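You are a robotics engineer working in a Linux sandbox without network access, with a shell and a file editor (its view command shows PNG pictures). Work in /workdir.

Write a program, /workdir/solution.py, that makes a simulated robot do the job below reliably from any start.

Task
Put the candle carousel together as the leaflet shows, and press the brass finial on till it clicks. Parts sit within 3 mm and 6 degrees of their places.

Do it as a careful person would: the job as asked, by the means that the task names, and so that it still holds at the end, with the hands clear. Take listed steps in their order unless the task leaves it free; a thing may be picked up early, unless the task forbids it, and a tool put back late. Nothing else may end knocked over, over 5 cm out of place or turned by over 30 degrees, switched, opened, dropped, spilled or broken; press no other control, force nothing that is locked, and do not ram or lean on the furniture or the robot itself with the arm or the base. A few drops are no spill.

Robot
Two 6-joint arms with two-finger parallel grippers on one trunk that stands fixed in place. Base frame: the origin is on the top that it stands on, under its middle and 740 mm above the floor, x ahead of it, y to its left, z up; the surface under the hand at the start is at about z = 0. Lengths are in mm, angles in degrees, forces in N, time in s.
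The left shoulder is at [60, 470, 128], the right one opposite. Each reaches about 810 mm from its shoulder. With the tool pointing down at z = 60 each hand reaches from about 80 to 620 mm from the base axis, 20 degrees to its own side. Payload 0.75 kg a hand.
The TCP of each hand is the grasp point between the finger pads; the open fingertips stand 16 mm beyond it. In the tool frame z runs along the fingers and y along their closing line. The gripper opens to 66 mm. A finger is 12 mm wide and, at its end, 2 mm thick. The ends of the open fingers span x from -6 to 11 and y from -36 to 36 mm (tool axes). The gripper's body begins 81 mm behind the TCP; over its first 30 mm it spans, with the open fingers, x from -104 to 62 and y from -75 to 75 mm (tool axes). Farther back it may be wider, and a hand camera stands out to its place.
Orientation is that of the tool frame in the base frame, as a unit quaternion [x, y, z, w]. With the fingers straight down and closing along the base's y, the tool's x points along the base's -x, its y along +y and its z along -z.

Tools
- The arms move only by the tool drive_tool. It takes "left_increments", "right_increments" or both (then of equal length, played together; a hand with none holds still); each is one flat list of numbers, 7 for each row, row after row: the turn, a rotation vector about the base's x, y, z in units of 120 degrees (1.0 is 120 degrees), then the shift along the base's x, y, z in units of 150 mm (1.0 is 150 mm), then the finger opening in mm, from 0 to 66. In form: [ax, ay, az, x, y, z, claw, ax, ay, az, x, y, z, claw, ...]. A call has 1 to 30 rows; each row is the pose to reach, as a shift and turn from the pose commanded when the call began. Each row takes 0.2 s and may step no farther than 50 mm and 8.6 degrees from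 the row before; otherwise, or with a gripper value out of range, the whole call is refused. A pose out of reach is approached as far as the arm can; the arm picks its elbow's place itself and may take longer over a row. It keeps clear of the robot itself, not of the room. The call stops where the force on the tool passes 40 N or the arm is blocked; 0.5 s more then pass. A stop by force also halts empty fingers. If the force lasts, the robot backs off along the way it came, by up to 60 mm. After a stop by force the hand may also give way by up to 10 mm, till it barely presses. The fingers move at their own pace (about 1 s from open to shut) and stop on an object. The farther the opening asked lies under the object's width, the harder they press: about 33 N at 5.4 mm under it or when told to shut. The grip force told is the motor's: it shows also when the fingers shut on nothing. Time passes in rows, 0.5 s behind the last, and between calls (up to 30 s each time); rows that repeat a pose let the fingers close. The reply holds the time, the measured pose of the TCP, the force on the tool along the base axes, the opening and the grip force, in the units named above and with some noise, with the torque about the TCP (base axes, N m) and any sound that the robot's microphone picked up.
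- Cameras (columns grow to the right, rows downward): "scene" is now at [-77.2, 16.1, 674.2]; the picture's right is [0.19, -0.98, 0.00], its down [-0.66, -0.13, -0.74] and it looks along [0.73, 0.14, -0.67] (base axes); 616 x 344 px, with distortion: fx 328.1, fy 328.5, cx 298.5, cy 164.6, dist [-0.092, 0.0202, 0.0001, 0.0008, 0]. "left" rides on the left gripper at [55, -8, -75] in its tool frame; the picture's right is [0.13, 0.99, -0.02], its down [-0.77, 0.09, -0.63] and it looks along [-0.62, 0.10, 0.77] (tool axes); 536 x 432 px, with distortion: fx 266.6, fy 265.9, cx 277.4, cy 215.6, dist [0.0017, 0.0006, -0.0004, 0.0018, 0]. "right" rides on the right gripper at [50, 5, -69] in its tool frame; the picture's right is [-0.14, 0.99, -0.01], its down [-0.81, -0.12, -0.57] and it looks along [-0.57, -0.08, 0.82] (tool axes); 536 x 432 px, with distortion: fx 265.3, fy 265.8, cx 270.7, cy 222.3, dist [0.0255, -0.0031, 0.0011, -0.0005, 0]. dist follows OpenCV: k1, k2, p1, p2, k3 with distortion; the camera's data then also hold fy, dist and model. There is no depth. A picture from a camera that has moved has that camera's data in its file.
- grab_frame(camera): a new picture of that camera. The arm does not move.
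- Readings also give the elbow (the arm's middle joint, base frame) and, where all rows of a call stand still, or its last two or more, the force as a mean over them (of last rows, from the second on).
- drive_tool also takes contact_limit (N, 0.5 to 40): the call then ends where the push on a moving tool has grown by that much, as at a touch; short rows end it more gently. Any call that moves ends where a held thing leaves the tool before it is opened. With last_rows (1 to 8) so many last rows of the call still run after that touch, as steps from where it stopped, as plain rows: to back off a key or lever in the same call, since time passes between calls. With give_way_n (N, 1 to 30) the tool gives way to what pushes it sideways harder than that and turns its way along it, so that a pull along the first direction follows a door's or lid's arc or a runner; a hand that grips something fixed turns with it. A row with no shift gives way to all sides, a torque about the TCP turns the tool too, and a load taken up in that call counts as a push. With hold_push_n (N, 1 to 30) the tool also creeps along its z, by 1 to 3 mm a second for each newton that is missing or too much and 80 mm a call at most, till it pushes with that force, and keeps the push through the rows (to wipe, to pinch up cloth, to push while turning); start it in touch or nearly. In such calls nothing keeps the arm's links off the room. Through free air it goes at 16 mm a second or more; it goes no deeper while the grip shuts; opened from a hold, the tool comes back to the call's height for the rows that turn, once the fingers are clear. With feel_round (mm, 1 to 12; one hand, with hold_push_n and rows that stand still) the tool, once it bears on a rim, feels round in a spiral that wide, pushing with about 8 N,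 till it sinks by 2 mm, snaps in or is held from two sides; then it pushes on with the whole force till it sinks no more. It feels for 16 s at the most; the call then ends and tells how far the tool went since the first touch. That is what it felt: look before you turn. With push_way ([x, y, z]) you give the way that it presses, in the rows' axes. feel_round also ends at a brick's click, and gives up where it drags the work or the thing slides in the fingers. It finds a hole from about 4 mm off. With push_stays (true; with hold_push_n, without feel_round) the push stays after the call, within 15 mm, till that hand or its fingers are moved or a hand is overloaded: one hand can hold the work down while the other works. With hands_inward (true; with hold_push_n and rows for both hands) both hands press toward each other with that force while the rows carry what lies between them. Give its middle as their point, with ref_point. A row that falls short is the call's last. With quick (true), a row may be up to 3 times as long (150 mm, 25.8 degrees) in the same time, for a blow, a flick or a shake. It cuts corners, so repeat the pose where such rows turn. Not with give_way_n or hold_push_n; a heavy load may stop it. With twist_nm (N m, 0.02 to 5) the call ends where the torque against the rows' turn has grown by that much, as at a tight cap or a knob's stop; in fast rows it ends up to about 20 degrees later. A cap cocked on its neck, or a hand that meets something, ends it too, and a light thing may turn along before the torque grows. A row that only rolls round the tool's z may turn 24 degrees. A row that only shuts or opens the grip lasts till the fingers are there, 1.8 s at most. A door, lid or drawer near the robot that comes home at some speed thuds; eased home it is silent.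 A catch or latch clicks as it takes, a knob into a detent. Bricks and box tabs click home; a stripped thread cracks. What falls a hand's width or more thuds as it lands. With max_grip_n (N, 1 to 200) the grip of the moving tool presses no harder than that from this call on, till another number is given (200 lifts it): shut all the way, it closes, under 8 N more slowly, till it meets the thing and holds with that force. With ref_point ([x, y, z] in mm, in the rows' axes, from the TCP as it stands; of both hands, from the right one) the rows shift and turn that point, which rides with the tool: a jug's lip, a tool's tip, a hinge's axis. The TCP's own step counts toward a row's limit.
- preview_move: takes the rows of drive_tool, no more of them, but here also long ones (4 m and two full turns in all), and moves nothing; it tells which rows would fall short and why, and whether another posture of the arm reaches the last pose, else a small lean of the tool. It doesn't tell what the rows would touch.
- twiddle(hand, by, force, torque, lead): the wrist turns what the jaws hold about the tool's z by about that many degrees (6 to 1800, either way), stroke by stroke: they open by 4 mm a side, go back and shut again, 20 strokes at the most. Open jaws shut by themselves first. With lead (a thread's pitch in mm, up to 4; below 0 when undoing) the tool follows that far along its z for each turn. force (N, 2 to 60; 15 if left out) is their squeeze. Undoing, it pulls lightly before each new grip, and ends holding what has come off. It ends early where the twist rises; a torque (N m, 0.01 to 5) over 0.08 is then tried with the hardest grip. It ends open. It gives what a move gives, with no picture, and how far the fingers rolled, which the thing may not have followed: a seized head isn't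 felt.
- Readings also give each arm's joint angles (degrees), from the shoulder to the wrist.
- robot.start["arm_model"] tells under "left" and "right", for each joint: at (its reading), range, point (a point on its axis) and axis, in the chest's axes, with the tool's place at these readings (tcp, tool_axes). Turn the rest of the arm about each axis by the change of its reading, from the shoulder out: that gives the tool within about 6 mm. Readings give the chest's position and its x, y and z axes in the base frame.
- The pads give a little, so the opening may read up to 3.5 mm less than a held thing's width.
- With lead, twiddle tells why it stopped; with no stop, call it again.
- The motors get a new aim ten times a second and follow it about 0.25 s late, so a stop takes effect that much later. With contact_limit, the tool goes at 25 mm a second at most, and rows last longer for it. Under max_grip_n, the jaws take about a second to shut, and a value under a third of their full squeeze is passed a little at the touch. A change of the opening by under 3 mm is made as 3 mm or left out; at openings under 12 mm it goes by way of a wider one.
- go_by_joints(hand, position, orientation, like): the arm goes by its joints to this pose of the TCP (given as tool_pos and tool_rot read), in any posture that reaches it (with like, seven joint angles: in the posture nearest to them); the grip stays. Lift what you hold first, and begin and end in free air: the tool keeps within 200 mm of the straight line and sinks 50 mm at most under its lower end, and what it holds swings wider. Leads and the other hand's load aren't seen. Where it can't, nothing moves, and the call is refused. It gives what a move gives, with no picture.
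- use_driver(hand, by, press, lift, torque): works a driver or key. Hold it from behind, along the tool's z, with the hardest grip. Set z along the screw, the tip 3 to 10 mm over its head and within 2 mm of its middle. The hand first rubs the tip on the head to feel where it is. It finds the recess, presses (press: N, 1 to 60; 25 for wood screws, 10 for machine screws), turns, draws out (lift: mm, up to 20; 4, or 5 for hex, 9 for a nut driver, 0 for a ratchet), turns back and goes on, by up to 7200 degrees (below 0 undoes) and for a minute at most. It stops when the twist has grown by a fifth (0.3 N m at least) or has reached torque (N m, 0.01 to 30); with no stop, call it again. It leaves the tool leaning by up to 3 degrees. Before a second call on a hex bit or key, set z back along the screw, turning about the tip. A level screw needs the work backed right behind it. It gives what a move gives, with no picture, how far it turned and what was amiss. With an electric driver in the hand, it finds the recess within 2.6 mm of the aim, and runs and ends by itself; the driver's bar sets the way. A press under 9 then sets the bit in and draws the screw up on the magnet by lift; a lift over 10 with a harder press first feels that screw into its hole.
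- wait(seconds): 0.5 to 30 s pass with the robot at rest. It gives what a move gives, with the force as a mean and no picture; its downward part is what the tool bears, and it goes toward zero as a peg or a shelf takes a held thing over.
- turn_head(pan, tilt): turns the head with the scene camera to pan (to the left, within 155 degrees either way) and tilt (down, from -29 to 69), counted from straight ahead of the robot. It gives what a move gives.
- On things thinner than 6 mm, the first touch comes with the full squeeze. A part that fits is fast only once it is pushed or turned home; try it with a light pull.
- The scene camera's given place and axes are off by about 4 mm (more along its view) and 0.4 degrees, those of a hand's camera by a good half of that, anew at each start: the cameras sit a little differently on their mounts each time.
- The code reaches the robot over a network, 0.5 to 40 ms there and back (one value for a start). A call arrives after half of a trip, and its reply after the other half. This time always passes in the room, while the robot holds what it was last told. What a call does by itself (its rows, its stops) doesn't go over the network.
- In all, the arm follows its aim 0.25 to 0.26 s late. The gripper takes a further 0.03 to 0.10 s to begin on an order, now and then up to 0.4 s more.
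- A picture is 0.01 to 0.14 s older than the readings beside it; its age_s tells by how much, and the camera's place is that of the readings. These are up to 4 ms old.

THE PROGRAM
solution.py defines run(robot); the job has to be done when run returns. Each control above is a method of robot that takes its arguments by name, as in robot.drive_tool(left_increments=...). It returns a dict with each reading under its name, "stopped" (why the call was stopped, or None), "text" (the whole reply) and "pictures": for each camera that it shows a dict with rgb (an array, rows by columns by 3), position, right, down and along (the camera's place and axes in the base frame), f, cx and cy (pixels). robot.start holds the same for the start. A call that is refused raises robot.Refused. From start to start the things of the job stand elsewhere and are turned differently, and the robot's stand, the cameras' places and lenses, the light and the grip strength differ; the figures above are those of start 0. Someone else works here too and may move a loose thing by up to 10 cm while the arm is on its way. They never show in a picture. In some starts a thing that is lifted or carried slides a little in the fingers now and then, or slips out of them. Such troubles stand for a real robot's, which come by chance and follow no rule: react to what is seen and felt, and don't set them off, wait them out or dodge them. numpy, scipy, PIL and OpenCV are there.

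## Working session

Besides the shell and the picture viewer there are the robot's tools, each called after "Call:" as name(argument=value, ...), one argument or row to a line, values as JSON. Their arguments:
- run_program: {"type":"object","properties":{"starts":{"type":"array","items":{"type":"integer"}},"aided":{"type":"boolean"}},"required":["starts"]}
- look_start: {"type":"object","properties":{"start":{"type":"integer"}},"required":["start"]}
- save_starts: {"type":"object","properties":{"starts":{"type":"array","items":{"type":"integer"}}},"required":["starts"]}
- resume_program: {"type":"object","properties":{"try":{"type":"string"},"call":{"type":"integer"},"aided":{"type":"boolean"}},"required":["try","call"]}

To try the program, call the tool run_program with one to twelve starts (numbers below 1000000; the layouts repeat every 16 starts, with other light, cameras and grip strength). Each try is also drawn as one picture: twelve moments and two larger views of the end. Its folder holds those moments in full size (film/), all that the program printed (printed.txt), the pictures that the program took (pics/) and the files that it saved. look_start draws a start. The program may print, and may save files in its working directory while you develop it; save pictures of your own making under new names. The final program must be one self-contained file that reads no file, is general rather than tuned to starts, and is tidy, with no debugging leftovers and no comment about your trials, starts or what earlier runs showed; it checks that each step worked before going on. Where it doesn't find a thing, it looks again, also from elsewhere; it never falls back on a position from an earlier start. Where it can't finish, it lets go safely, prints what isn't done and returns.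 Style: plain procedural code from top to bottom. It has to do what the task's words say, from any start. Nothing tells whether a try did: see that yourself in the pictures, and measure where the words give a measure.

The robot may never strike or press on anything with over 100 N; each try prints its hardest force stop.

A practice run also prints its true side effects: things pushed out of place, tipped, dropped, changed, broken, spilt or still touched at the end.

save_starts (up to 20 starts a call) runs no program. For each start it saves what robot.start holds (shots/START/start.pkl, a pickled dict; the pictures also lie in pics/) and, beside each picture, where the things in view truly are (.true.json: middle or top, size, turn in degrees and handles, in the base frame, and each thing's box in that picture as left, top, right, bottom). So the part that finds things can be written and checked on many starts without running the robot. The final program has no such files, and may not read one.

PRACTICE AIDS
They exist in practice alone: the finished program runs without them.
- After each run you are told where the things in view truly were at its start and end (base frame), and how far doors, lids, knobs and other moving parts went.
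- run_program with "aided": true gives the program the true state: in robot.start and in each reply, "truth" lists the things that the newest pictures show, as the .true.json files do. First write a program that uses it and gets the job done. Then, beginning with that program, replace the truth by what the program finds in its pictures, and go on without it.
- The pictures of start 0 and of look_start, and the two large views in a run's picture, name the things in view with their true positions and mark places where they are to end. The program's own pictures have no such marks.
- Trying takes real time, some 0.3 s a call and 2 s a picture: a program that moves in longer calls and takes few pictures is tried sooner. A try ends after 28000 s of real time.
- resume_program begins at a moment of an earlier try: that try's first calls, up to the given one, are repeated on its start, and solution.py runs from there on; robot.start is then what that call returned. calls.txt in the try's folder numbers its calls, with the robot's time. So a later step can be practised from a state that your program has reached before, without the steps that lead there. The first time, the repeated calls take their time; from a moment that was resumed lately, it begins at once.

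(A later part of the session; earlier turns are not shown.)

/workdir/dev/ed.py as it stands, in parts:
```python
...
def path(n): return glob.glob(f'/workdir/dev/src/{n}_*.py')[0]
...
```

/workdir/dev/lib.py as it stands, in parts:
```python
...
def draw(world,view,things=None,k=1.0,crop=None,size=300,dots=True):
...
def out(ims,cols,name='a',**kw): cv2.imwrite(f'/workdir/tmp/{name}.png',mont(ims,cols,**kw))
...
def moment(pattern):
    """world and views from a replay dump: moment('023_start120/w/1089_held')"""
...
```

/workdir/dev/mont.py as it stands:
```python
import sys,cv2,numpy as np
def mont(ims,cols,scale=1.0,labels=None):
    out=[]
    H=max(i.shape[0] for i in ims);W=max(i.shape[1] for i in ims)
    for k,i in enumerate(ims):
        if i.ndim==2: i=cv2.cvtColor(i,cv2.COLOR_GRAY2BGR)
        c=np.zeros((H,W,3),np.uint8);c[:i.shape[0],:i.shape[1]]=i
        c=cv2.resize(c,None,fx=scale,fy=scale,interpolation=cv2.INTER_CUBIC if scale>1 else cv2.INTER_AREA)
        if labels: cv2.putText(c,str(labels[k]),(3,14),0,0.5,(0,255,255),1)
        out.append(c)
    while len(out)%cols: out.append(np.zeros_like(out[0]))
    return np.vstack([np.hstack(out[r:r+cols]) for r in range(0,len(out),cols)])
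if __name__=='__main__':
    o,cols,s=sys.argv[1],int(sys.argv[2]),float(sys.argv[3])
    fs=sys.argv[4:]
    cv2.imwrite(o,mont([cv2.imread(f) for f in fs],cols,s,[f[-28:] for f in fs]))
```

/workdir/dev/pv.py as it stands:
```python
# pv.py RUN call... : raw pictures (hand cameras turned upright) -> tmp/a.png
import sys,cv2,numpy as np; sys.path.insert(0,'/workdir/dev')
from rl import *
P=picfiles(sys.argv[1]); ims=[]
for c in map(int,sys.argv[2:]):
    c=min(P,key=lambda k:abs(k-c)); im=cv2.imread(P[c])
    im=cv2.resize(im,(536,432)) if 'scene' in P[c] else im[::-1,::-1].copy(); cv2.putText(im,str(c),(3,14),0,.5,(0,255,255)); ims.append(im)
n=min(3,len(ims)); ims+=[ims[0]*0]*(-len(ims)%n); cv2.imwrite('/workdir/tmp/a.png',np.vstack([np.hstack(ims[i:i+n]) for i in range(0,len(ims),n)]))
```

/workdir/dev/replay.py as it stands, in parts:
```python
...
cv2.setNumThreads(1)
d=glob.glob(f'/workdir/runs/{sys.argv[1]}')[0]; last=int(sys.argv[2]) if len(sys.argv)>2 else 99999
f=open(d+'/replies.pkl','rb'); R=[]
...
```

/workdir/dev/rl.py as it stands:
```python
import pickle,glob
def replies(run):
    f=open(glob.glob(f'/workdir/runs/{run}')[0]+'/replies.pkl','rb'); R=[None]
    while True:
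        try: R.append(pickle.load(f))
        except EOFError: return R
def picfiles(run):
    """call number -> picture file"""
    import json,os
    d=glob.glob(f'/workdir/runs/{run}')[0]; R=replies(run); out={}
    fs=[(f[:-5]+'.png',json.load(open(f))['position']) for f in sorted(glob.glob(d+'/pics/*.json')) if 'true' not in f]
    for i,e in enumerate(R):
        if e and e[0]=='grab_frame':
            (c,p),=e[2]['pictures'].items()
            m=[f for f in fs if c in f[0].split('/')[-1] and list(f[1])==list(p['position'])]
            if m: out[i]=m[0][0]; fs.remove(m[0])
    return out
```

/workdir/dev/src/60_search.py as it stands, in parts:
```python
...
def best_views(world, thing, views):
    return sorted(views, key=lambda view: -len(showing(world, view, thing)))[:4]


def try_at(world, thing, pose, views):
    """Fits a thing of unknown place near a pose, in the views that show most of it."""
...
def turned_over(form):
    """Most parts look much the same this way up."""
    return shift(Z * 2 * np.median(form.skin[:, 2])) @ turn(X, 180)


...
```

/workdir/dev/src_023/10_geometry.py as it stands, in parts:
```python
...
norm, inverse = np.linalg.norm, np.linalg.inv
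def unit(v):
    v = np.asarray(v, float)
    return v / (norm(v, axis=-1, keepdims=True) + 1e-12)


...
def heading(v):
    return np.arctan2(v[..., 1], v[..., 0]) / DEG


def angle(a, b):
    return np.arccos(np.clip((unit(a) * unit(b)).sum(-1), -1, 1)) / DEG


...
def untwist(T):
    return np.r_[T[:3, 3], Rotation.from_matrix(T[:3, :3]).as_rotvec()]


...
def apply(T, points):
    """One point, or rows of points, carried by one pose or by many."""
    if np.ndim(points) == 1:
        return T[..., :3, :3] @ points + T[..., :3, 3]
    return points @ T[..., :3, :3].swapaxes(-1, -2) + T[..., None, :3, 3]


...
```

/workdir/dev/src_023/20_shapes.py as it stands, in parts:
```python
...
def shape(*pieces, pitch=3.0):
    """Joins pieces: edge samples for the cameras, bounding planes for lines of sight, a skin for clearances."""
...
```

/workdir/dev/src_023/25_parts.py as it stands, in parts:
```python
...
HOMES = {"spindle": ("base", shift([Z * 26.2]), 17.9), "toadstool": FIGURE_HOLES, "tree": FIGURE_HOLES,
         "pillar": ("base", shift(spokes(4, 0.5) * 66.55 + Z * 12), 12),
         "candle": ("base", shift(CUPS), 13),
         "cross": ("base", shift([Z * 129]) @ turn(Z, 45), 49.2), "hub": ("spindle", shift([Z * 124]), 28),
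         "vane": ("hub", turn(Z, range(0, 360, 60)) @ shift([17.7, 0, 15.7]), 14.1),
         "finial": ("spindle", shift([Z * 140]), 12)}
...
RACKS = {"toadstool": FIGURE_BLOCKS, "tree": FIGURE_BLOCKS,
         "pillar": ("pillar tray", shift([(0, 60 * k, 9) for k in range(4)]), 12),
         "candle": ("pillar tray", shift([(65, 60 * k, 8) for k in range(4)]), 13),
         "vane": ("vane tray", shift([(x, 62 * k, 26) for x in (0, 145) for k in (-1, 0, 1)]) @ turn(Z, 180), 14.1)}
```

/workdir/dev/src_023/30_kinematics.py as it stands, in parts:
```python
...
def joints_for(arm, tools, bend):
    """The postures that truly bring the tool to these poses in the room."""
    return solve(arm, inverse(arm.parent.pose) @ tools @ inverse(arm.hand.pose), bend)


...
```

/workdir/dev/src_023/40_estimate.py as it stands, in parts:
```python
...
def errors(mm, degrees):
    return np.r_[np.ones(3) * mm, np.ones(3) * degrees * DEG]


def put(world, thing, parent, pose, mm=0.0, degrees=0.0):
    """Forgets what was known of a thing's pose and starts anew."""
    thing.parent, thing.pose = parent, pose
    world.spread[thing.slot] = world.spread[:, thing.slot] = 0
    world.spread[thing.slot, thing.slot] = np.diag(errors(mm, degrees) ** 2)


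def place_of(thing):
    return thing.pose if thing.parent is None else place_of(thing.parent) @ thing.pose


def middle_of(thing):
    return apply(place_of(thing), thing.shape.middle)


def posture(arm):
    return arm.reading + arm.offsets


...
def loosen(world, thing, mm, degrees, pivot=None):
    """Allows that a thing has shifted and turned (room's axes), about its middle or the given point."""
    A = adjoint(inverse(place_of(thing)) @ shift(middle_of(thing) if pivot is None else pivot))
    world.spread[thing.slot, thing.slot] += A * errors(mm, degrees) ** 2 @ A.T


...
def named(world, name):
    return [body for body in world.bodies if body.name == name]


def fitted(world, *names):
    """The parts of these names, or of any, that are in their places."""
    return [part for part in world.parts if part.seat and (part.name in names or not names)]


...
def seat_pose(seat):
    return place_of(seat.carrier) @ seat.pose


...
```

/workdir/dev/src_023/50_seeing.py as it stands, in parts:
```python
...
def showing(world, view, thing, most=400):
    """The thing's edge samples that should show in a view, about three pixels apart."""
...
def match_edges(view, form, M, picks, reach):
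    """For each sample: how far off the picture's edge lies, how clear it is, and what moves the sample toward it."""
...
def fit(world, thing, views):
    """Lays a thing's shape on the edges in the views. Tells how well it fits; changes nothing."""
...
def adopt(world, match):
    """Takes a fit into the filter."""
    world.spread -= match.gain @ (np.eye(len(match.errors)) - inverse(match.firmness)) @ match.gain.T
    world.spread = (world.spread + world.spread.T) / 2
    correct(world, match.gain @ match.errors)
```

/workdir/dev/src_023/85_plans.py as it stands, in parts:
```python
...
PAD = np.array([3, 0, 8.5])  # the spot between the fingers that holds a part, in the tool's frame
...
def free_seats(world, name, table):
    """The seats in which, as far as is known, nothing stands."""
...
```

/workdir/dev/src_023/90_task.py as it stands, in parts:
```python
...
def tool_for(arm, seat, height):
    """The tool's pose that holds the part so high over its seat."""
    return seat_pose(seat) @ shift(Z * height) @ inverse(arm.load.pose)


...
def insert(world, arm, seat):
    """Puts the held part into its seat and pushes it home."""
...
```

View /workdir/tmp/a.png

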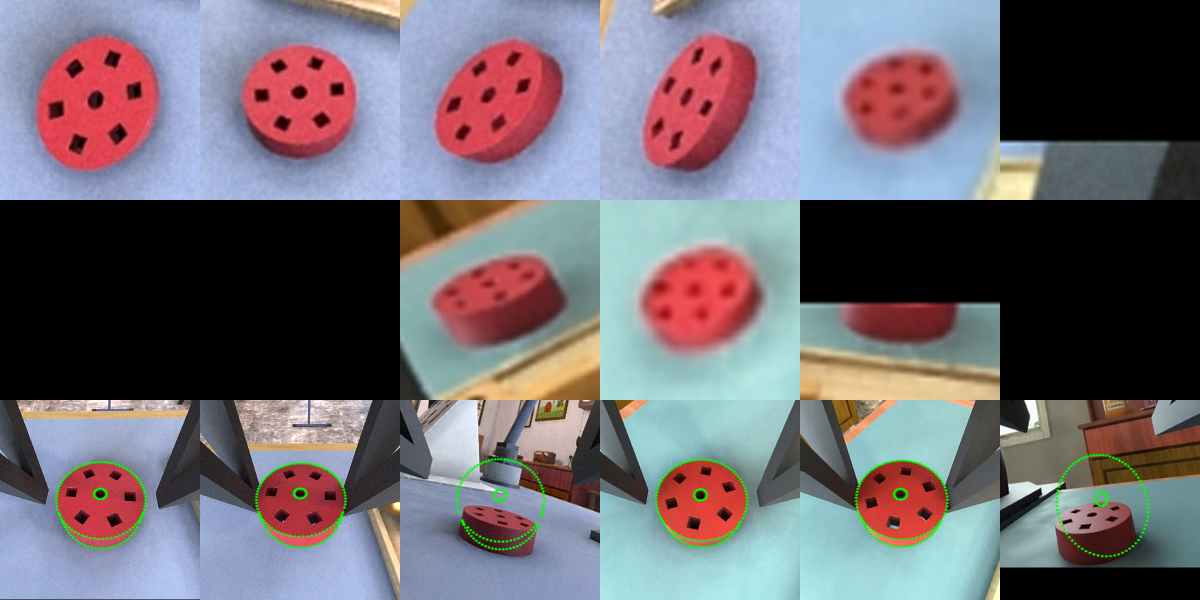

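```bash
cd /workdir && cat tmp/replay12*.txt | grep -E "fini|DIV"; cat > tmp/t11.py <<'EOF'
import sys; sys.path.insert(0,'/workdir/dev')
from lib import *
ims=[]; under=[]
for f in sorted(glob.glob(f'/workdir/runs/023_start*/w/*_hub.pkl')+glob.glob('/workdir/runs/023_start126/w/07[4-8]*_survey_.pkl')):
    if 'turned' in f: continue
    w,views=moment(f); p=named(w,'hub')[0]
    if 'held' in f and len(ims)<4: ims+=[draw(w,views[0],[p],crop=(middle_of(p),32),size=380,dots=False)]
    for v in views:
        e=apply(inverse(place_of(p)),place_of(v)[:3,3])
        if len(showing(w,v,p))>20: under.append((unit(e)[2]*np.sign(place_of(p)[2,2]),f[-40:],draw(w,v,[p],crop=(middle_of(p),40),size=380,dots=False)))
under.sort(key=lambda u:u[0]); print([u[:2] for u in under[:4]])
out(ims+[u[2] for u in under[:4]],4)
EOF
python3 tmp/t11.py
```

```text
The carousel is complete and the finial has clicked.
finished 1559 differences 0
The carousel is complete and the finial has clicked.
finished 1324 differences 0
[(np.float64(0.22850949503962914), 'ir/runs/023_start123/w/0711_work_hub.pkl'), (np.float64(0.378273758993759), 'ir/runs/023_start123/w/0715_work_hub.pkl'), (np.float64(0.4115927629123485), 'ir/runs/023_start120/w/0693_work_hub.pkl'), (np.float64(0.41963990059511286), 'ir/runs/023_start125/w/0799_work_hub.pkl')]
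```

View /workdir/tmp/a.png

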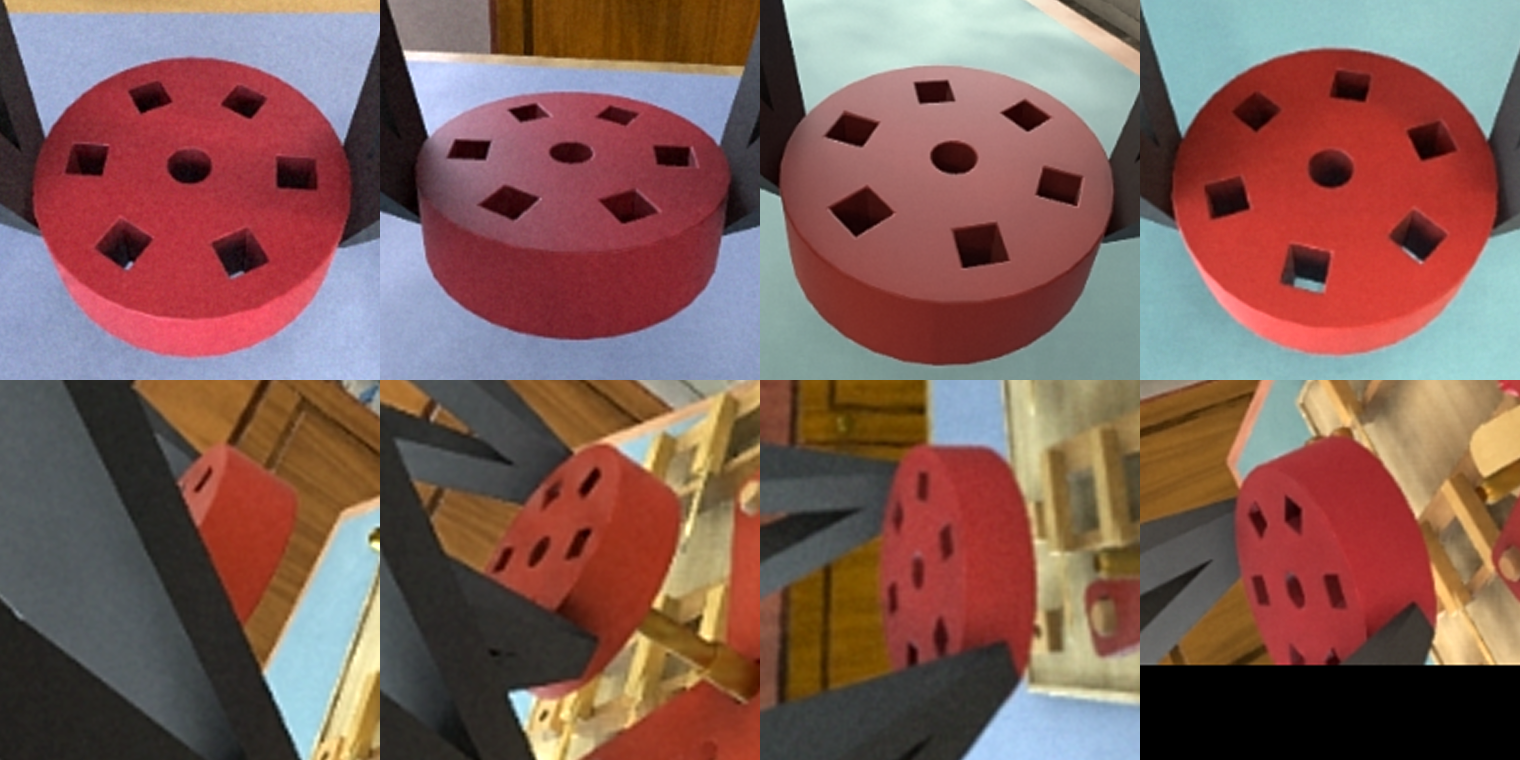

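```bash
cd /workdir; cat > tmp/t10.py <<'EOF'
import sys; sys.path.insert(0,'/workdir/dev')
import lib
from lib import *
name=sys.argv[2]; lo,hi=int(sys.argv[3]),int(sys.argv[4]); ims=[]
def evidence(w,p,views):
    """edge hits, and colour, of the peg alone"""
    tot=0;n=0;col=0
    for v in views:
        k=showing(w,v,p,2000); k=k[p.shape.point[k,2]<-1]
        if len(k):
            M=inverse(place_of(v))@place_of(p)
            off,cl,_=match_edges(v,p.shape,M,k,2); tot+=(cl*(abs(off)<1.3)).sum(); n+=len(k)
    return tot,n
for d in sorted(glob.glob(f'/workdir/runs/{sys.argv[1]}')):
    res=[]
    for f in sorted(glob.glob(d+f'/w/*_{name}.pkl')):
        n,tag=f.split('/')[-1].split('_')[:2]
        if not lo<=int(n)<=hi: continue
        q=[];ev=[]
        for flip in (0,1):
            w,views=moment(f); p=w.subject
            if p.parent.name not in('hand','table'): break
            put(w,p,p.parent,p.pose@turned_over(p.shape) if flip else p.pose); loosen(w,p,3,6); m=fit(w,p,views)
            if m.count: adopt(w,m)
            loosen(w,p,1,2); m=fit(w,p,views)
            if m.count: adopt(w,m)
            q.append(m.quality); ev.append(evidence(w,p,views))
        else: res.append(f'{int(n)}{tag[:2]}{(q[1]-q[0])*100:+.0f} '+','.join(f'{a/max(b,1)*100:.0f}/{b}' for a,b in ev)+';')
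    print(d[-3:],' '.join(res),flush=True)
EOF
python3 tmp/t10.py '023_start120' vane 950 1450
```

```text
120 958pi-23 0/0,11/21; 960pi-7 0/0,27/21; 965he-12 84/2,30/30; 972wo-8 73/25,52/87; 976wo-2 76/33,67/64; 979wo-7 63/22,50/62; 982wo-14 96/14,38/73; 985wo-12 98/14,44/73; 988wo-11 98/14,47/74; 1010pi-17 98/9,54/49; 1012pi-13 94/7,44/38; 1018he-11 30/8,43/40; 1025wo-15 69/31,34/68; 1029wo-16 76/32,35/73; 1037wo-11 91/20,38/65; 1040wo-15 87/12,34/62; 1079pi+2 60/23,66/58; 1081pi+9 33/35,75/30; 1089he+9 3/15,73/42; 1096pl-0 54/28,72/63; 1099pi+2 46/38,66/59; 1101pi+8 44/43,70/53; 1120he+8 3/15,77/35; 1126pl+5 43/29,72/62; 1129pi+0 68/40,71/64; 1131pi+5 49/40,76/64; 1135pi+3 61/35,66/59; 1137pi+5 51/37,73/61; 1142he+8 11/18,73/47; 1148pl+2 66/26,66/62; 1151pi-1 64/39,75/64; 1153pi+7 49/37,76/54; 1159he+9 9/18,72/47; 1165pl+2 68/23,70/63; 1168pi+0 94/24,70/63; 1170pi+4 54/44,80/67; 1177he+4 1/11,76/31; 1183pl+1 77/15,81/57; 1186pi-7 97/9,81/39; 1188pi+3 97/15,79/58; 1193he-2 85/17,67/58; 1202wo+13 41/38,75/89; 1206wo+8 45/37,68/95; 1224wo+0 66/21,58/98; 1227wo-2 77/20,63/88; 1308pi+3 66/29,74/33; 1310pi+9 62/37,78/33; 1318he-17 0/0,20/23; 1325pl-9 49/19,0/0; 1340pi-0 95/29,83/53; 1342pi-1 95/26,83/56; 1348he-4 0/0,42/22; 1356pl+9 78/4,74/68; 1360pi+5 0/0,77/26; 1362pi+4 97/6,81/48; 1367he-5 97/9,70/47; 1375wo+4 52/41,74/92; 1379wo+3 61/39,72/90; 1383wo-1 93/24,72/92; 1386wo-3 82/22,68/89; 1408pi-9 78/61,27/30; 1410pi-13 80/62,24/30; 1415he-8 73/62,53/45; 1423pl-11 88/60,50/44; 1429pi-29 0/0,3/21; 1431pi-17 97/4,28/35; 1435he-14 96/9,48/42; 1445wo-14 72/41,29/66; 1449wo-7 91/38,71/81;
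```

```bash
cd /workdir && cat > tmp/t10.py <<'EOF'
import sys; sys.path.insert(0,'/workdir/dev')
from lib import *
import collections
D=collections.defaultdict(list)
for name in sys.argv[2:]:
  for d in sorted(glob.glob(f'/workdir/runs/{sys.argv[1]}')):
    last=None
    for f in sorted(glob.glob(d+f'/w/*_{name}.pkl')):
        n,tag=f.split('/')[-1].split('_')[:2]; prev,last=last,tag
        if tag=='work' and prev!='held' or tag=='placed': continue
        w,views=moment(f); p=w.subject; pose=p.pose; q=[]
        for T in (pose,pose@turned_over(p.shape)):
            put(w,p,p.parent,T); loosen(w,p,2,4); q.append(fit(w,p,views).quality)
        D[name,tag].append((round((q[1]-q[0])*100),d[-3:]+'#'+str(int(n))))
for k,v in D.items(): v.sort(); print(k,len(v),'median',v[len(v)//2][0],v[-6:])
EOF
cat tmp/replay12*.txt | grep -E "finish|DIV"; python3 tmp/t10.py '023_start12[235]' vane candle
```

```text
finished 1559 differences 0
finished 1215 differences 0
finished 1324 differences 0
('vane', 'pick') 32 median -16 [(-12, '125#1077'), (-10, '123#862'), (-10, '125#972'), (-9, '125#1202'), (9, '123#1020'), (15, '123#1022')]
('vane', 'held') 18 median -12 [(-10, '125#908'), (-9, '123#1096'), (-8, '123#1075'), (-8, '125#1158'), (-7, '125#1082'), (10, '123#1030')]
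('vane', 'work') 14 median -12 [(-12, '123#872'), (-12, '125#869'), (-10, '123#924'), (-10, '125#1144'), (-9, '125#984'), (-6, '125#1180')]
('vane', 'lost') 1 median -5 [(-5, '123#1045')]
('candle', 'pick') 26 median -3 [(3, '122#369'), (3, '125#451'), (3, '125#453'), (4, '122#367'), (14, '122#604'), (16, '122#602')]
('candle', 'held') 14 median -12 [(-4, '125#459'), (-1, '122#375'), (0, '122#484'), (0, '125#560'), (3, '122#610'), (5, '122#632')]
('candle', 'work') 14 median -10 [(-9, '123#433'), (-7, '122#639'), (-7, '125#568'), (-4, '122#382'), (-1, '125#468'), (5, '122#618')]
```

```bash
cd /workdir && cat > dev/mv.py <<'EOF'
# mv.py RUN call call ... [r=70] : overlay crops of replay moments -> tmp/a.png
import sys; sys.path.insert(0,'/workdir/dev')
from lib import *
ims=[]; r=70; run=None
for a in sys.argv[1:]:
    if a.startswith('r='): r=int(a[2:])
    elif 'start' in a: run=a
    else:
        for f in sorted(glob.glob(f'/workdir/runs/{run}/w/{int(a):04d}_*.pkl')):
            w,views=moment(f)
            if w.subject:
                for v in views:
                    im=draw(w,v,[w.subject],crop=(middle_of(w.subject),r),size=280); cv2.putText(im,f.split('/')[-1][:-4],(3,14),0,.5,(0,255,255),1); ims.append(im)
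out(ims,min(6,len(ims)))
EOF
python3 dev/mv.py 023_start122 367 602 604 610 618 023_start125 1127 1134 1144 1180; grep -E "^#(60[0-9]|61[0-8]) " runs/023_start122/log.txt | grep -v -E "spin|still|track (tree|toad|spindle)" | cut -c1-150;  grep -E "^#(11[34][0-9]) " runs/023_start125/log.txt | grep -E "PLACE|swing|TROU"| cut -c1-150
```

```text
#600 swing right [22. 25. 63. 18. 96. 26.] err [-0.03 -0.15 -0.24  0.15 -0.08 -0.32]
#601 swing right [16. 31. 67.  7. 96. 26.] err [ 0.09  0.04 -0.56  0.1   0.16 -0.05]
#602 track candle True 0.77 36 [ 0.19 -0.17 -1.78  0.02 -0.86 -0.11]
#603 glide right [ -1.  -1. -45.] err [1.01 0.34 1.86] F [1.5, 1.3, 1.6]
#604 track candle True 0.77 46 [ 0.6  -0.07 -0.09  0.24 -0.23  1.11]
#605 glide right [ -1.  -0. -10.] err [1.03 0.45 1.33] F [1.6, 0.2, 2.8]
#606 line_up 1 [ 0.18 -0.57 -1.38]
#607 gap 11.70 13.36
#608 glide right [ 0.  0. 22.] err [ 0.33 -0.01  0.42] F [-0.2, -0.4, -4.1]
#609 glide right [-0. -0. 28.] err [-0.16  1.58 -0.19] F [-0.5, -0.3, -4.2]
#609 === step 27 t 799.90 real 1457 cpu 222 size 94.76 seated 10 unknown []
#610 track candle True 0.69 48 [-0.21 -0.02  0.06  0.39  0.08  0.11]
#610 PLACE candle base [410.  14.  22.] 1.68 [ 52.  40.  57.   8.  67. 148.] 13.30 27.46
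#612 swing left [-43.  12. 108. -18.  36.  17.] err [-0.15  0.04  0.09  0.32 -0.14 -0.4 ]
#614 swing right [21. 17. 71.  7. 79. 25.] err [ 0.08 -0.08 -0.09  0.04  0.01  0.16]
#615 swing right [ 52.  19.  54.   7.  74. 149.] err [-0.11  2.5  -1.22  0.29  0.16 -0.1 ]
#616 swing right [ 52.  35.  56.   8.  74. 149.] err [ 0.02  0.06 -0.22 -0.09 -0.1   0.17]
#618 track candle True 0.62 116 [ 0.2  -0.82  1.89 -0.19  0.4  30.79]
#618 TROUBLE a pose is out of the right arm's reach
#618 === step 28 t 809.80 real 1473 cpu 225 size 94.77 seated 10 unknown []
#1134 PLACE vane hub [438.   5. 154.] 0.04 [-51.  33.  54.   1.  77.   0.] 10.61 32.00
#1136 swing right [ 53.  24.  54. -29.  86.  69.] err [ 0.1  -0.01 -0.17 -0.16  0.12 -0.05]
#1137 swing right [36. 26. 54. 82. 84. 55.] err [-0.03  0.44 -0.14 -0.12  0.19  0.54]
#1138 swing right [ 33.   3. 115.  97.  43.  51.] err [-0.08 -0.04 -0.07  0.25 -0.07  0.03]
#1140 swing left [-44.  25.  55.  -2.  87. 133.] err [ 0.09  0.02 -0.18 -0.42 -0.    0.15]
#1141 swing left [-52.  21.  56.  -1.  83.   0.] err [-0.01  0.05 -0.03  0.11  0.01  0.06]
#1142 swing left [-52.  28.  53.   1.  83.   0.] err [ 0.07 -0.43  0.61 -0.11 -0.37 -0.03]
#1144 TROUBLE a pose is out of the left arm's reach
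#1145 swing left [  0. -29. 108.   0.  81.   0.] err [ 0.09  0.06 -0.1  -0.26 -0.16 -0.08]
#1146 swing right [  0. -29. 108.   0.  81.   0.] err [-0.26 -0.12  0.19  0.41 -0.2  -0.24]
#1148 swing right [ 28.  20.  74.  18.  81. -55.] err [-0.08 -0.02  0.17  0.09  0.2   0.38]
```

View /workdir/tmp/a.png

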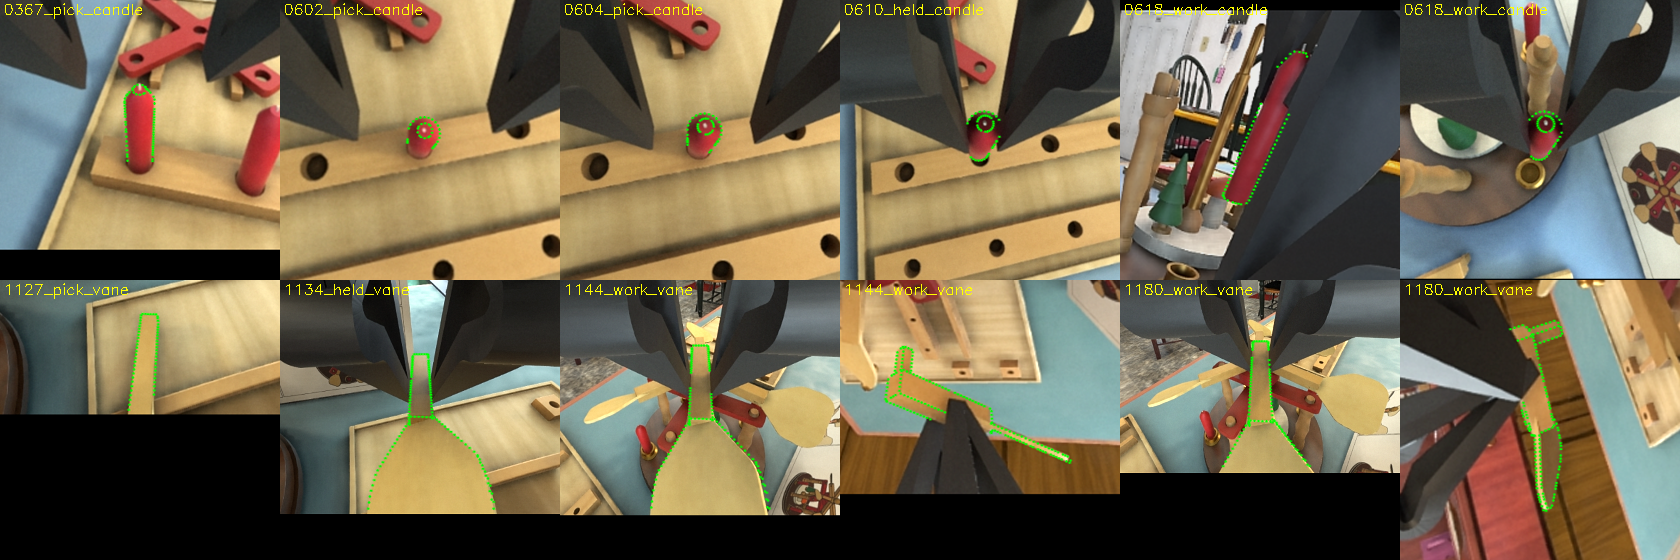

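```bash
cd /workdir && grep -E "^#(1134|1139|1144|1173|1180) " runs/023_start125/log.txt | grep -v -E "track (tree|toad|spindle)" | cut -c1-130 | tail -32; cat > tmp/t12.py <<'EOF'
import sys; sys.path.insert(0,'/workdir/dev')
from lib import *
for m in ('1134_held','1144_work','1173_held','1180_work'):
    w,v=moment('023_start125/w/'+m); p=w.subject; print(m,untwist(inverse(p.pose))/errors(1,1),apply(inverse(p.pose),PAD),angle(inverse(p.pose)[:3,2],-Z))
EOF
python3 tmp/t12.py
```

```text
#1139 track vane True 0.72 154 [-0.27 -0.65  0.14 -0.38 -1.99 -6.37]
#1139 track vane False 0.17 157 [ 0. -0.  0.  0.  0.  0.]
#1144 still base 0.69 294
#1144 spin base -2.00 0.71 0.66
#1144 spin spindle -4.00 0.06 0.05
#1144 track hub True 0.60 48 [ 1.09 -0.3   0.32  0.75  0.44  5.58]
#1144 spin hub -6.00 0.85 0.25
#1144 track hub True 0.54 48 [-0.01 -0.04  0.16 -0.07 -0.15  2.17]
#1144 track vane True 0.73 86 [ 0.35 -0.18  0.5   1.93 -0.41 -2.25]
#1144 track vane True 0.74 194 [ 0.07 -0.58 -0.05  0.11  0.16 -1.69]
#1144 track vane True 0.69 198 [ 0.4  -0.16  0.06  1.3   0.5  -0.34]
#1144 track vane True 0.73 259 [ 0.08 -0.48 -0.17  0.18 -2.92 -4.64]
#1144 track vane False 0.15 156 [ 0.  0.  0. -0.  0. -0.]
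#1144 track vane True 0.64 257 [-1.79 -0.16 -2.13 -0.77  5.72  0.38]
#1144 TROUBLE a pose is out of the left arm's reach
#1144 === step 49 t 1510.70 real 2619 cpu 363 size 94.45 seated 18 unknown []
#1173 track vane True 0.75 92 [-2.16  0.25 -0.92 -0.25  0.79  0.09]
#1173 PLACE vane hub [438.   5. 154.] 1.76 [-52.  30.  59.   2.  67.  -1.] 11.00 32.00
#1180 still base 0.72 190
#1180 spin base 0.00 0.53 0.53
#1180 spin spindle 0.00 0.07 0.07
#1180 track hub True 0.62 59 [ 0.12 -0.7   0.24 -0.3  -1.49 -0.12]
#1180 spin hub -4.00 1.06 0.71
#1180 track hub True 0.67 62 [ 0.03 -0.11 -0.   -0.06 -0.05 -0.03]
#1180 track vane True 0.75 244 [ 0.34  0.38  0.52  0.68 -0.08  0.96]
#1180 track vane True 0.77 183 [ 0.49 -0.    0.38  0.2  -0.46 -0.15]
#1180 track vane True 0.73 152 [ 0.3  -0.02  0.29  0.49  0.09  0.02]
#1180 track vane True 0.79 186 [-0.03 -0.    0.06  0.29 -0.81 -0.25]
#1180 track vane True 0.75 346 [ 0.26 -0.04  0.1   0.82 -2.99 -4.11]
#1180 track vane True 0.71 231 [ 0.78  0.3  -0.35  0.22 11.39  0.17]
#1180 TROUBLE a pose is out of the left arm's reach
#1180 === step 52 t 1562.20 real 2693 cpu 376 size 94.45 seated 18 unknown []
1134_held [ 27.95   0.07  15.14 177.8   -0.43 -26.81] [28.31  0.03  6.13] 17.14879656515091
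1144_work [  27.88   -0.22   19.91 -178.48    0.84   17.88] [29.14 -0.15 10.98] 11.459970323070007
1173_held [ 15.99   0.29  15.78 175.16   0.26 -37.42] [15.25  0.15  6.8 ] 24.135359828376565
1180_work [ 11.83   0.01  18.8  177.8   -0.22 -19.9 ] [12.87 -0.16  9.85] 12.815479287699091
```

```bash
cd /workdir && grep -E "^#(110[89]|11[12][0-9]|1139) " runs/023_start125/log.txt | grep -E "TURN|spin hub|False|led|swept|track hub" | grep -v -E "tree|toad" | cut -c1-170; cat > tmp/t12.py <<'EOF'
import sys; sys.path.insert(0,'/workdir/dev')
from lib import *
ims=[]
for m in ('1108_placed','112*_turned','1144_work'):
    w,v=moment('023_start125/w/'+m); p=w.subject
    s=free_seats(w,'vane',HOMES); print(m,[heading(seat_pose(x)[:3,0]) for x in s])
    if 'work' in m: print(joints_for(w.arms[0],tool_for(w.arms[0],s[0],25),1),posture(w.arms[0]))
    ims+=[draw(w,x,fitted(w,'hub','vane'),crop=(middle_of(named(w,'hub')[0]),130),size=380) for x in v]
out(ims,4)
EOF
python3 tmp/t12.py
```

```text
#1108 track hub True 0.79 122 [ 0.33 -0.13  0.27 -0.19 -1.75  0.53]
#1108 spin hub 0.00 1.12 1.12
#1108 settled 0.48
#1108 TURN hub -91.29 [ 0. -0.] 4.95 [('right', array([ 40.,  28.,  68.,  25.,  64., -53.]), array([ 64.,  38.,  50., -30.,  81.,  71.]))]
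#1116 track hub True 0.75 110 [ 0.42  0.43  0.19 -0.09 -2.29  0.89]
#1116 spin hub 0.00 1.17 1.17
#1118 swept [(array([-0.2 , -0.06,  0.15,  0.2 ,  0.54,  0.09]), [-4.9, -9.5, -3.3], 25.7)]
#1122 track hub True 0.44 78 [ 0.05  0.77 -0.14 -1.52 -1.55  3.71]
#1122 spin hub 10.00 1.17 0.39
#1122 track hub True 0.74 83 [ 0.38 -0.43  0.5   0.77 -0.37 -0.02]
#1122 led [-0.14 -0.56  0.11 -0.5   0.16 13.85]
#1139 track hub False 0.25 49 [ 0.  0.  0.  0.  0. -0.]
#1139 spin hub -30.00 0.77 0.03
#1139 track hub True 0.53 49 [ 0.62 -0.28  0.23  0.6   0.75  5.59]
#1139 track vane False 0.17 157 [ 0. -0.  0.  0.  0.  0.]
1108_placed [np.float64(-154.036014299204), np.float64(145.95929337327163)]
112*_turned [np.float64(128.50284537051428)]
1144_work [np.float64(68.39735461085763)]
[-43.92    nan    nan    nan    nan    nan] [-51.44  27.1   53.9    0.82  82.53   0.38]
```

View /workdir/tmp/a.png

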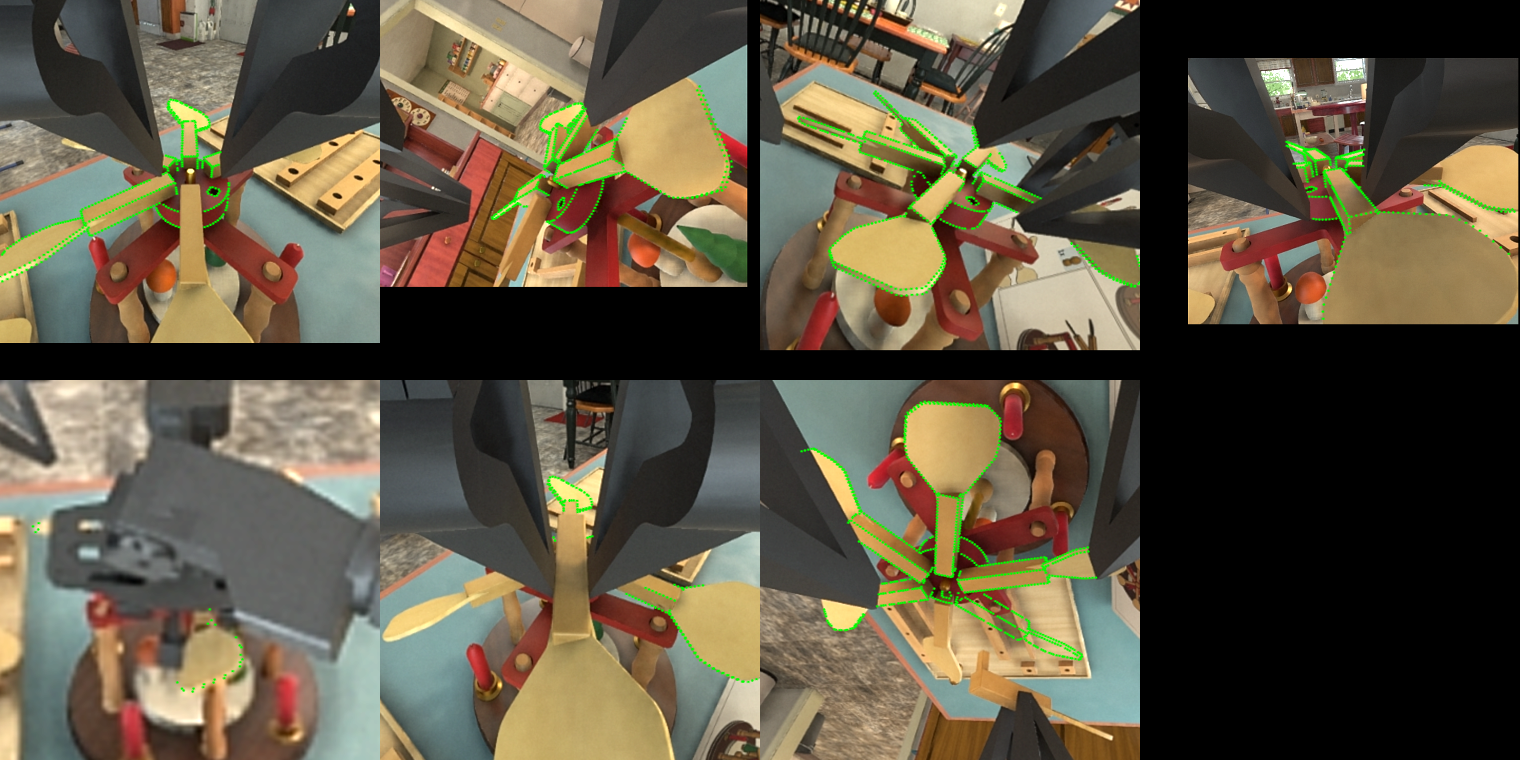

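```bash
cd /workdir && grep -E "^#(1123|113[5-9]) " runs/023_start125/log.txt | cut -c1-130; grep -h "spin hub" runs/023_start*/log.txt | awk '$5>1.3*$6+0.1{print $1,$4}' | tr '\n' ';'; python3 dev/pv.py 023_start125 1127 1139 1144
```

```text
#1123 glide right [-15. -20.  50.] err [-1.29  0.07  3.32] F [1.7, 4.1, -1.7]
#1123 === step 47 t 1481.60 real 2579 cpu 359 size 94.46 seated 18 unknown []
#1123 PICK vane left [417. 171.  17.] 2.30 [-38.  40.  66.  -3.  86. 158.] tilt 18.00 [26.45 -0.    6.14] 28.77 6.25 32.00
#1136 swing right [ 53.  24.  54. -29.  86.  69.] err [ 0.1  -0.01 -0.17 -0.16  0.12 -0.05]
#1137 swing right [36. 26. 54. 82. 84. 55.] err [-0.03  0.44 -0.14 -0.12  0.19  0.54]
#1138 swing right [ 33.   3. 115.  97.  43.  51.] err [-0.08 -0.04 -0.07  0.25 -0.07  0.03]
#1139 still base 0.73 214
#1139 spin base 0.00 0.81 0.81
#1139 track spindle True 0.74 100 [ 0.38 -0.37 -0.05  0.08  0.48  0.44]
#1139 spin spindle -30.00 0.14 0.05
#1139 track spindle True 0.42 120 [ 0.19  0.13  0.02  0.03 -0.03 -0.16]
#1139 track tree False 0.10 60 [-0.  0.  0. -0.  0. -0.]
#1139 track toadstool False 0.21 11 [ 0. -0. -0. -0. -0. -0.]
#1139 track hub False 0.25 49 [ 0.  0.  0.  0.  0. -0.]
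#1139 spin hub -30.00 0.77 0.03
#1139 track hub True 0.53 49 [ 0.62 -0.28  0.23  0.6   0.75  5.59]
#1139 track vane True 0.62 97 [ 0.54 -0.96  0.58  2.64 -0.95 -5.87]
#1139 track vane True 0.75 195 [-0.01 -1.03  0.03  0.01  0.61 -3.35]
#1139 track vane True 0.74 138 [ 0.38 -0.18  0.06  1.99  1.22 -0.86]
#1139 track vane True 0.72 154 [-0.27 -0.65  0.14 -0.38 -1.99 -6.37]
#1139 track vane False 0.17 157 [ 0. -0.  0.  0.  0.  0.]
#1004 14.00;#1062 4.00;#719 -22.00;#912 12.00;#927 -4.00;#753 -30.00;#872 8.00;#974 18.00;#1010 -18.00;#1016 -12.00;#988 4.00;#1122 10.00;#1139 -30.00;#1144 -6.00;#1157 32.00;#1180 -4.00;#1259 6.00;#1274 -10.00;#1117 -14.00;
```

View /workdir/tmp/a.png

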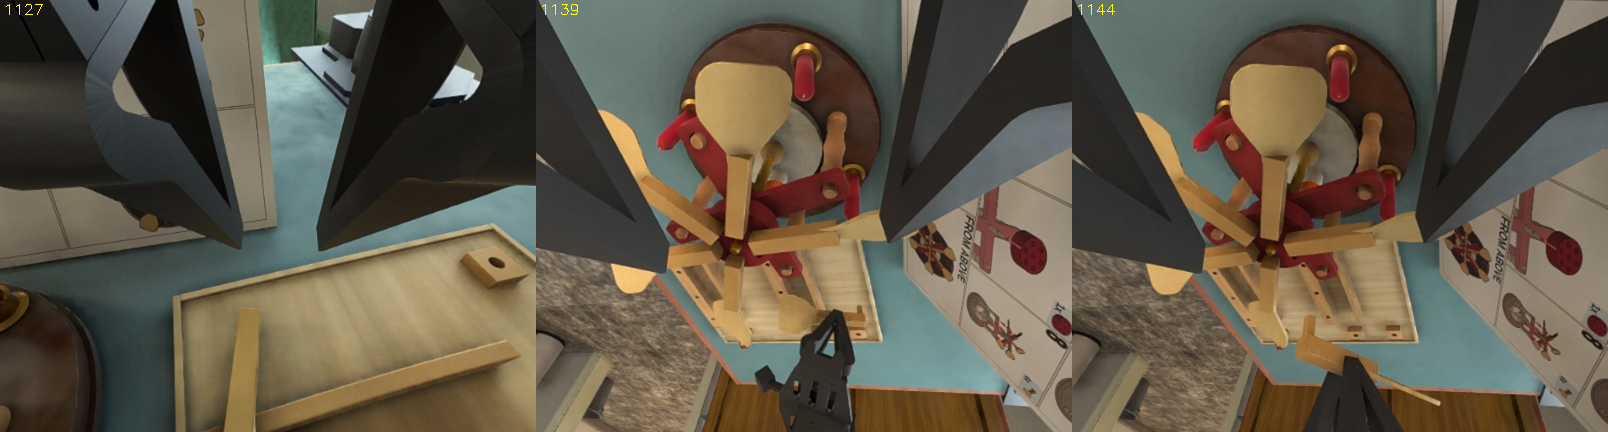

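```bash
cd /workdir && cat tmp/replay12*.txt | grep -E "finish|DIV" | wc -l; f(){ awk -F'[# ]' -v a=$2 -v b=$3 '$2>=a && $2<=b' runs/023_start$1/log.txt | grep -v -E "$4" | cut -c1-190; echo; }; f 124 809 832 "swing|spin|still|track (tree|toad|spindle|hub|base|pillar t|vane t)|#809 track|#832 track"; f 126 365 402 "swing|spin|still (ca|pi|va|cr|hu|fi)|track (tree|toad|spindle|hub|pillar t|vane t)|#365 (tr|se)"; f 120 344 356 "swing|spin|still (ca|va|cr|hu|fi)|track|settle"; grep "find pillar" runs/023_start120/log.txt
```

```text
3
#809 glide left [-15.  16.  44.] err [-0.97 -0.27 -0.67] F [4.7, -4.1, 0.3]
#809 === step 35 t 1047.00 real 1879 cpu 261 size 97.13 seated 15 unknown []
#809 PICK vane left [600. 156.   8.] 0.76 [-28.  47.  59.  -6.  51. -34.] tilt 29.52 [ 5.69 -1.15  8.34] 37.07 11.44 32.00
#814 track vane True 0.64 203 [-0.46  3.14 -2.96 -0.72  0.11  0.37]
#815 glide left [ 11.  -9. -43.] err [ 0.17 -0.08 -0.32] F [-7.6, 4.0, 1.1]
#816 track vane False 0.13 199 [ 0. -0.  0. -0. -0.  0.]
#817 glide left [ 1. -1. -7.] err [0.53 0.09 0.38] F [-7.2, 2.6, 0.5]
#817 line_up 0 [-0.53 -0.07 -0.39]
#818 gap 0.00 11.07
#819 TROUBLE the fingers missed the vane
#819 === step 36 t 1061.20 real 1894 cpu 263 size 97.13 seated 15 unknown ['vane']
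#820 glide left [ 0.  0. 35.] err [ 0.76 -0.14  2.27] F [9.2, -3.4, -0.6]
#832 find vane [553. 138.   3.] 0.32 0.70 424 1.01
#832 PICK vane left [610. 358.  20.] 1.06 [-13.  34.  78.   3.  57. -22.] tilt 12.00 [27.2   0.    6.31] 37.08 11.00 31.75

#365 still base 0.75 348
#365 PLACED pillar True
#365 === step 14 t 488.50 real 940 cpu 175 size 97.69 seated 6 unknown []
#365 TURN base -70.00 [-10. -10.] 12.08 [('left', array([-55.,  20., 122., -10., -28.,   7.]), array([-28.,  47.,  69., 112., -81., -65.])), ('right', array([ 35.,  57.,  36.,  38.,  85., -8
#375 still base 0.73 289
#376 glide left [ 29. -35. -72.] err [0.16 0.02 0.4 ] F [-3.3, 3.4, 0.9]
#376 line_up 0 [-0.17 -0.02 -0.41]
#377 glide right [-28.  47. -17.] err [-0.67 -0.31 -1.16] F [-10.0, -8.6, -0.9]
#377 line_up 0 [0.71 0.36 1.17]
#379 gap [13.7, 15.2]
#380 swept [(array([-0.62, -0.17,  0.22,  0.26, -0.53, -1.54]), [-15.1, 7.1, 5.8], 13.7), (array([-1.33,  0.04, -0.09, -0.63, -0.26, -0.83]), [10.8, 2.6, -0.5], 15.2)]
#385 still base 0.31 487
#385 TROUBLE the base is not where it was
#385 === step 15 t 526.00 real 1001 cpu 183 size 97.69 seated 6 unknown []
#386 glide left [  0.  -0. 105.] err [-0.35  0.02 -0.47] F [0.6, -0.6, -4.0]
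#389 glide right [-38. -45.  22.] err [0.37 0.33 0.71] F [3.4, 5.9, -2.0]
#396 track base True 0.58 276 [ 5.14  0.88  0.02 -0.   -0.   11.11]
#398 track base True 0.58 240 [ 0.01  0.3   0.02 -0.   -0.    0.1 ]
#400 track base True 0.61 260 [-0.01 -0.01 -0.02 -0.   -0.    0.09]
#402 track base True 0.59 158 [ 0.01  0.03 -0.   -0.   -0.    0.07]
#402 still base 0.59 1033
#402 still tree 0.51 188
#402 still toadstool 0.70 150
#402 face -1.00 0.15 0.13
#402 face -1.00 0.15 0.13
#402 face -1.00 0.15 0.13
#402 PICK pillar right [ 412. -177.    4.] 0.56 [ 40.   4. 111.   3.  35.  -5.] tilt 30.00 [  0.    -0.   110.41] 43.20 13.03 32.00

#344 still base 0.82 285
#344 PLACED pillar True
#344 === step 14 t 453.70 real 894 cpu 140 size 93.23 seated 6 unknown []
#344 TROUBLE no grip reaches the pillar
#344 === step 15 t 453.70 real 897 cpu 142 size 93.23 seated 6 unknown ['pillar']
#356 still base 0.71 1081
#356 still pillar tray 0.65 1216
#356 still tree 0.57 181
#356 still toadstool 0.80 118
#356 still pillar 0.65 359
#356 still pillar 0.64 292
#356 still pillar 0.62 290
#356 face 1.00 0.08 0.15
#356 face -1.00 0.15 0.08
#356 find pillar [ 337. -376.   60.] 0.23 0.48 182 0.89
#356 face -1.00 0.15 0.08
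#356 PICK pillar right [ 337. -376.    1.] 1.84 [   0.   10.  110.   27.   92. -142.] tilt 42.00 [  0.   -0.  105.4] 42.42 12.90 32.00

#53 find pillar tray [ 442. -362.   -1.] 0.22 0.64 1512 1.43
#53 find pillar [ 344. -323.   60.] 0.28 0.62 351 1.20
#53 find pillar [ 351. -268.   61.] 0.30 0.65 299 1.15
#53 find pillar [ 331. -434.   61.] 0.31 0.58 184 1.08
#53 find pillar [ 333. -293.    2.] 0.14 0.50 126 0.86
#356 find pillar [ 337. -376.   60.] 0.23 0.48 182 0.89
```

```bash
cd /workdir && cat tmp/t7.py; cat > tmp/t12.py <<'EOF'
import sys; sys.path.insert(0,'/workdir/dev')
from lib import *
w,views=moment('023_start120/w/0053_survey_'); p=named(w,'pillar')[3]
ims=[draw(w,x,[p],crop=(middle_of(p),90),size=330) for x in best_views(w,p,views)]
print(place_of(p))
s=free_seats(w,'pillar',RACKS)[0]; p.known=False
m=try_at(w,p,seat_pose(s),views); print(m.quality,m.count); adopt(w,m)
ims+=[draw(w,x,[p],crop=(middle_of(p),90),size=330) for x in best_views(w,p,views)]
out(ims,4)
EOF
python3 tmp/t12.py; grep -h " find " runs/023_start*/log.txt | awk '{n=$3; m=$NF; if(m<1.0 && n!="base") printf "%s %s %s; ", $1,n,m}'
```

```text
# search benchmark: all candidates with truth labels
import sys; sys.path.insert(0,'dev')
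import lib
from lib import *
from multiprocessing import Pool
def job(f):
    s=int(re.search(r'start(\d+)',f)[1]); ref=fresh(s%16); w,views=undump(f[5:-4]); rows=[]; t0=time.time()
    old=lib.best_guesses; cur={}
    def bg(world,name,views,count):
        p,sc=old(world,name,views,count); cur['p'],cur['s']=p,sc; return p,sc
    ot=lib.try_at
    def ta(world,thing,pose,views):
        m=ot(world,thing,pose,views)
        if m.count:
            mid=apply(pose,thing.shape.middle); i=norm(apply(cur['p'],thing.shape.middle)-mid,axis=1).argmin()
            d,a=min((norm((middle_of(b)-mid)[:2]),angle(place_of(b)[:3,2],pose[:3,2])) for b in named(ref,thing.name))
            rows.append((s,thing.name,cur['s'][i],m.quality,m.count,d,a,mid,pose[2,2]))
        return m
    lib.best_guesses,lib.try_at=bg,ta; lo=lib.look_over; lib.look_over=lambda *a:views
    try: survey(w,10)
    finally: lib.best_guesses,lib.try_at,lib.look_over=old,ot,lo
    o=f'{s}({s%16}) {time.time()-t0:.0f}s missing {[b.name for b in w.bodies if not b.known]}'; used=[]
    for b in w.bodies:
        if b.known and b.name!='leaflet':
            r=min((r for r in named(ref,b.name) if not any(r is u for u in used)),key=lambda r:norm(middle_of(r)-middle_of(b))); d=norm((middle_of(r)-middle_of(b))[:2]); a=angle(place_of(r)[:3,2],place_of(b)[:3,2])
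            if d<15: used.append(r)
            if d>15 or 25<a<(155 if b.name in('pillar','cross') else 181): o+=f' | {b.name} {middle_of(b).round()} d{d:.0f} a{a:.0f}'
    return o,rows
if __name__=='__main__':
    fs=[sorted(g)[0] for p in sys.argv[1:] for d in sorted(glob.glob('runs/'+p)) if (g:=glob.glob(d+'/world_*survey.pkl'))]; R=[]
    for o,rows in Pool(2).imap(job,fs): print(o,flush=True); R+=rows
    pickle.dump(R,open('tmp/cands.pkl','wb'))
[[  -0.47   -0.87    0.17  321.25]
 [   0.08    0.15    0.99 -349.99]
 [  -0.88    0.47   -0.01    0.45]
 [   0.      0.      0.      1.  ]]
0.4330131810757885 171
#53 vane 0.98; #53 vane 0.91; #53 pillar 0.86; #356 pillar 0.89; #1075 vane 0.93; #1304 vane 0.97; #1337 vane 0.92; #53 candle 0.92; #53 vane 0.98; #53 pillar 0.89; #55 candle 0.96; #55 vane 0.98; #56 vane 0.97; #56 finial 0.96; #56 vane 0.94; #78 candle 0.97; #55 toadstool 0.99; #55 tree 0.92; #55 candle 0.96; #55 pillar 0.99; #55 pillar 0.92; #55 vane 0.95; #55 pillar 0.98; #55 pillar 0.96; #55 vane 0.95; #55 pillar 0.98; #55 vane 0.90; #67 vane 0.97; 
```

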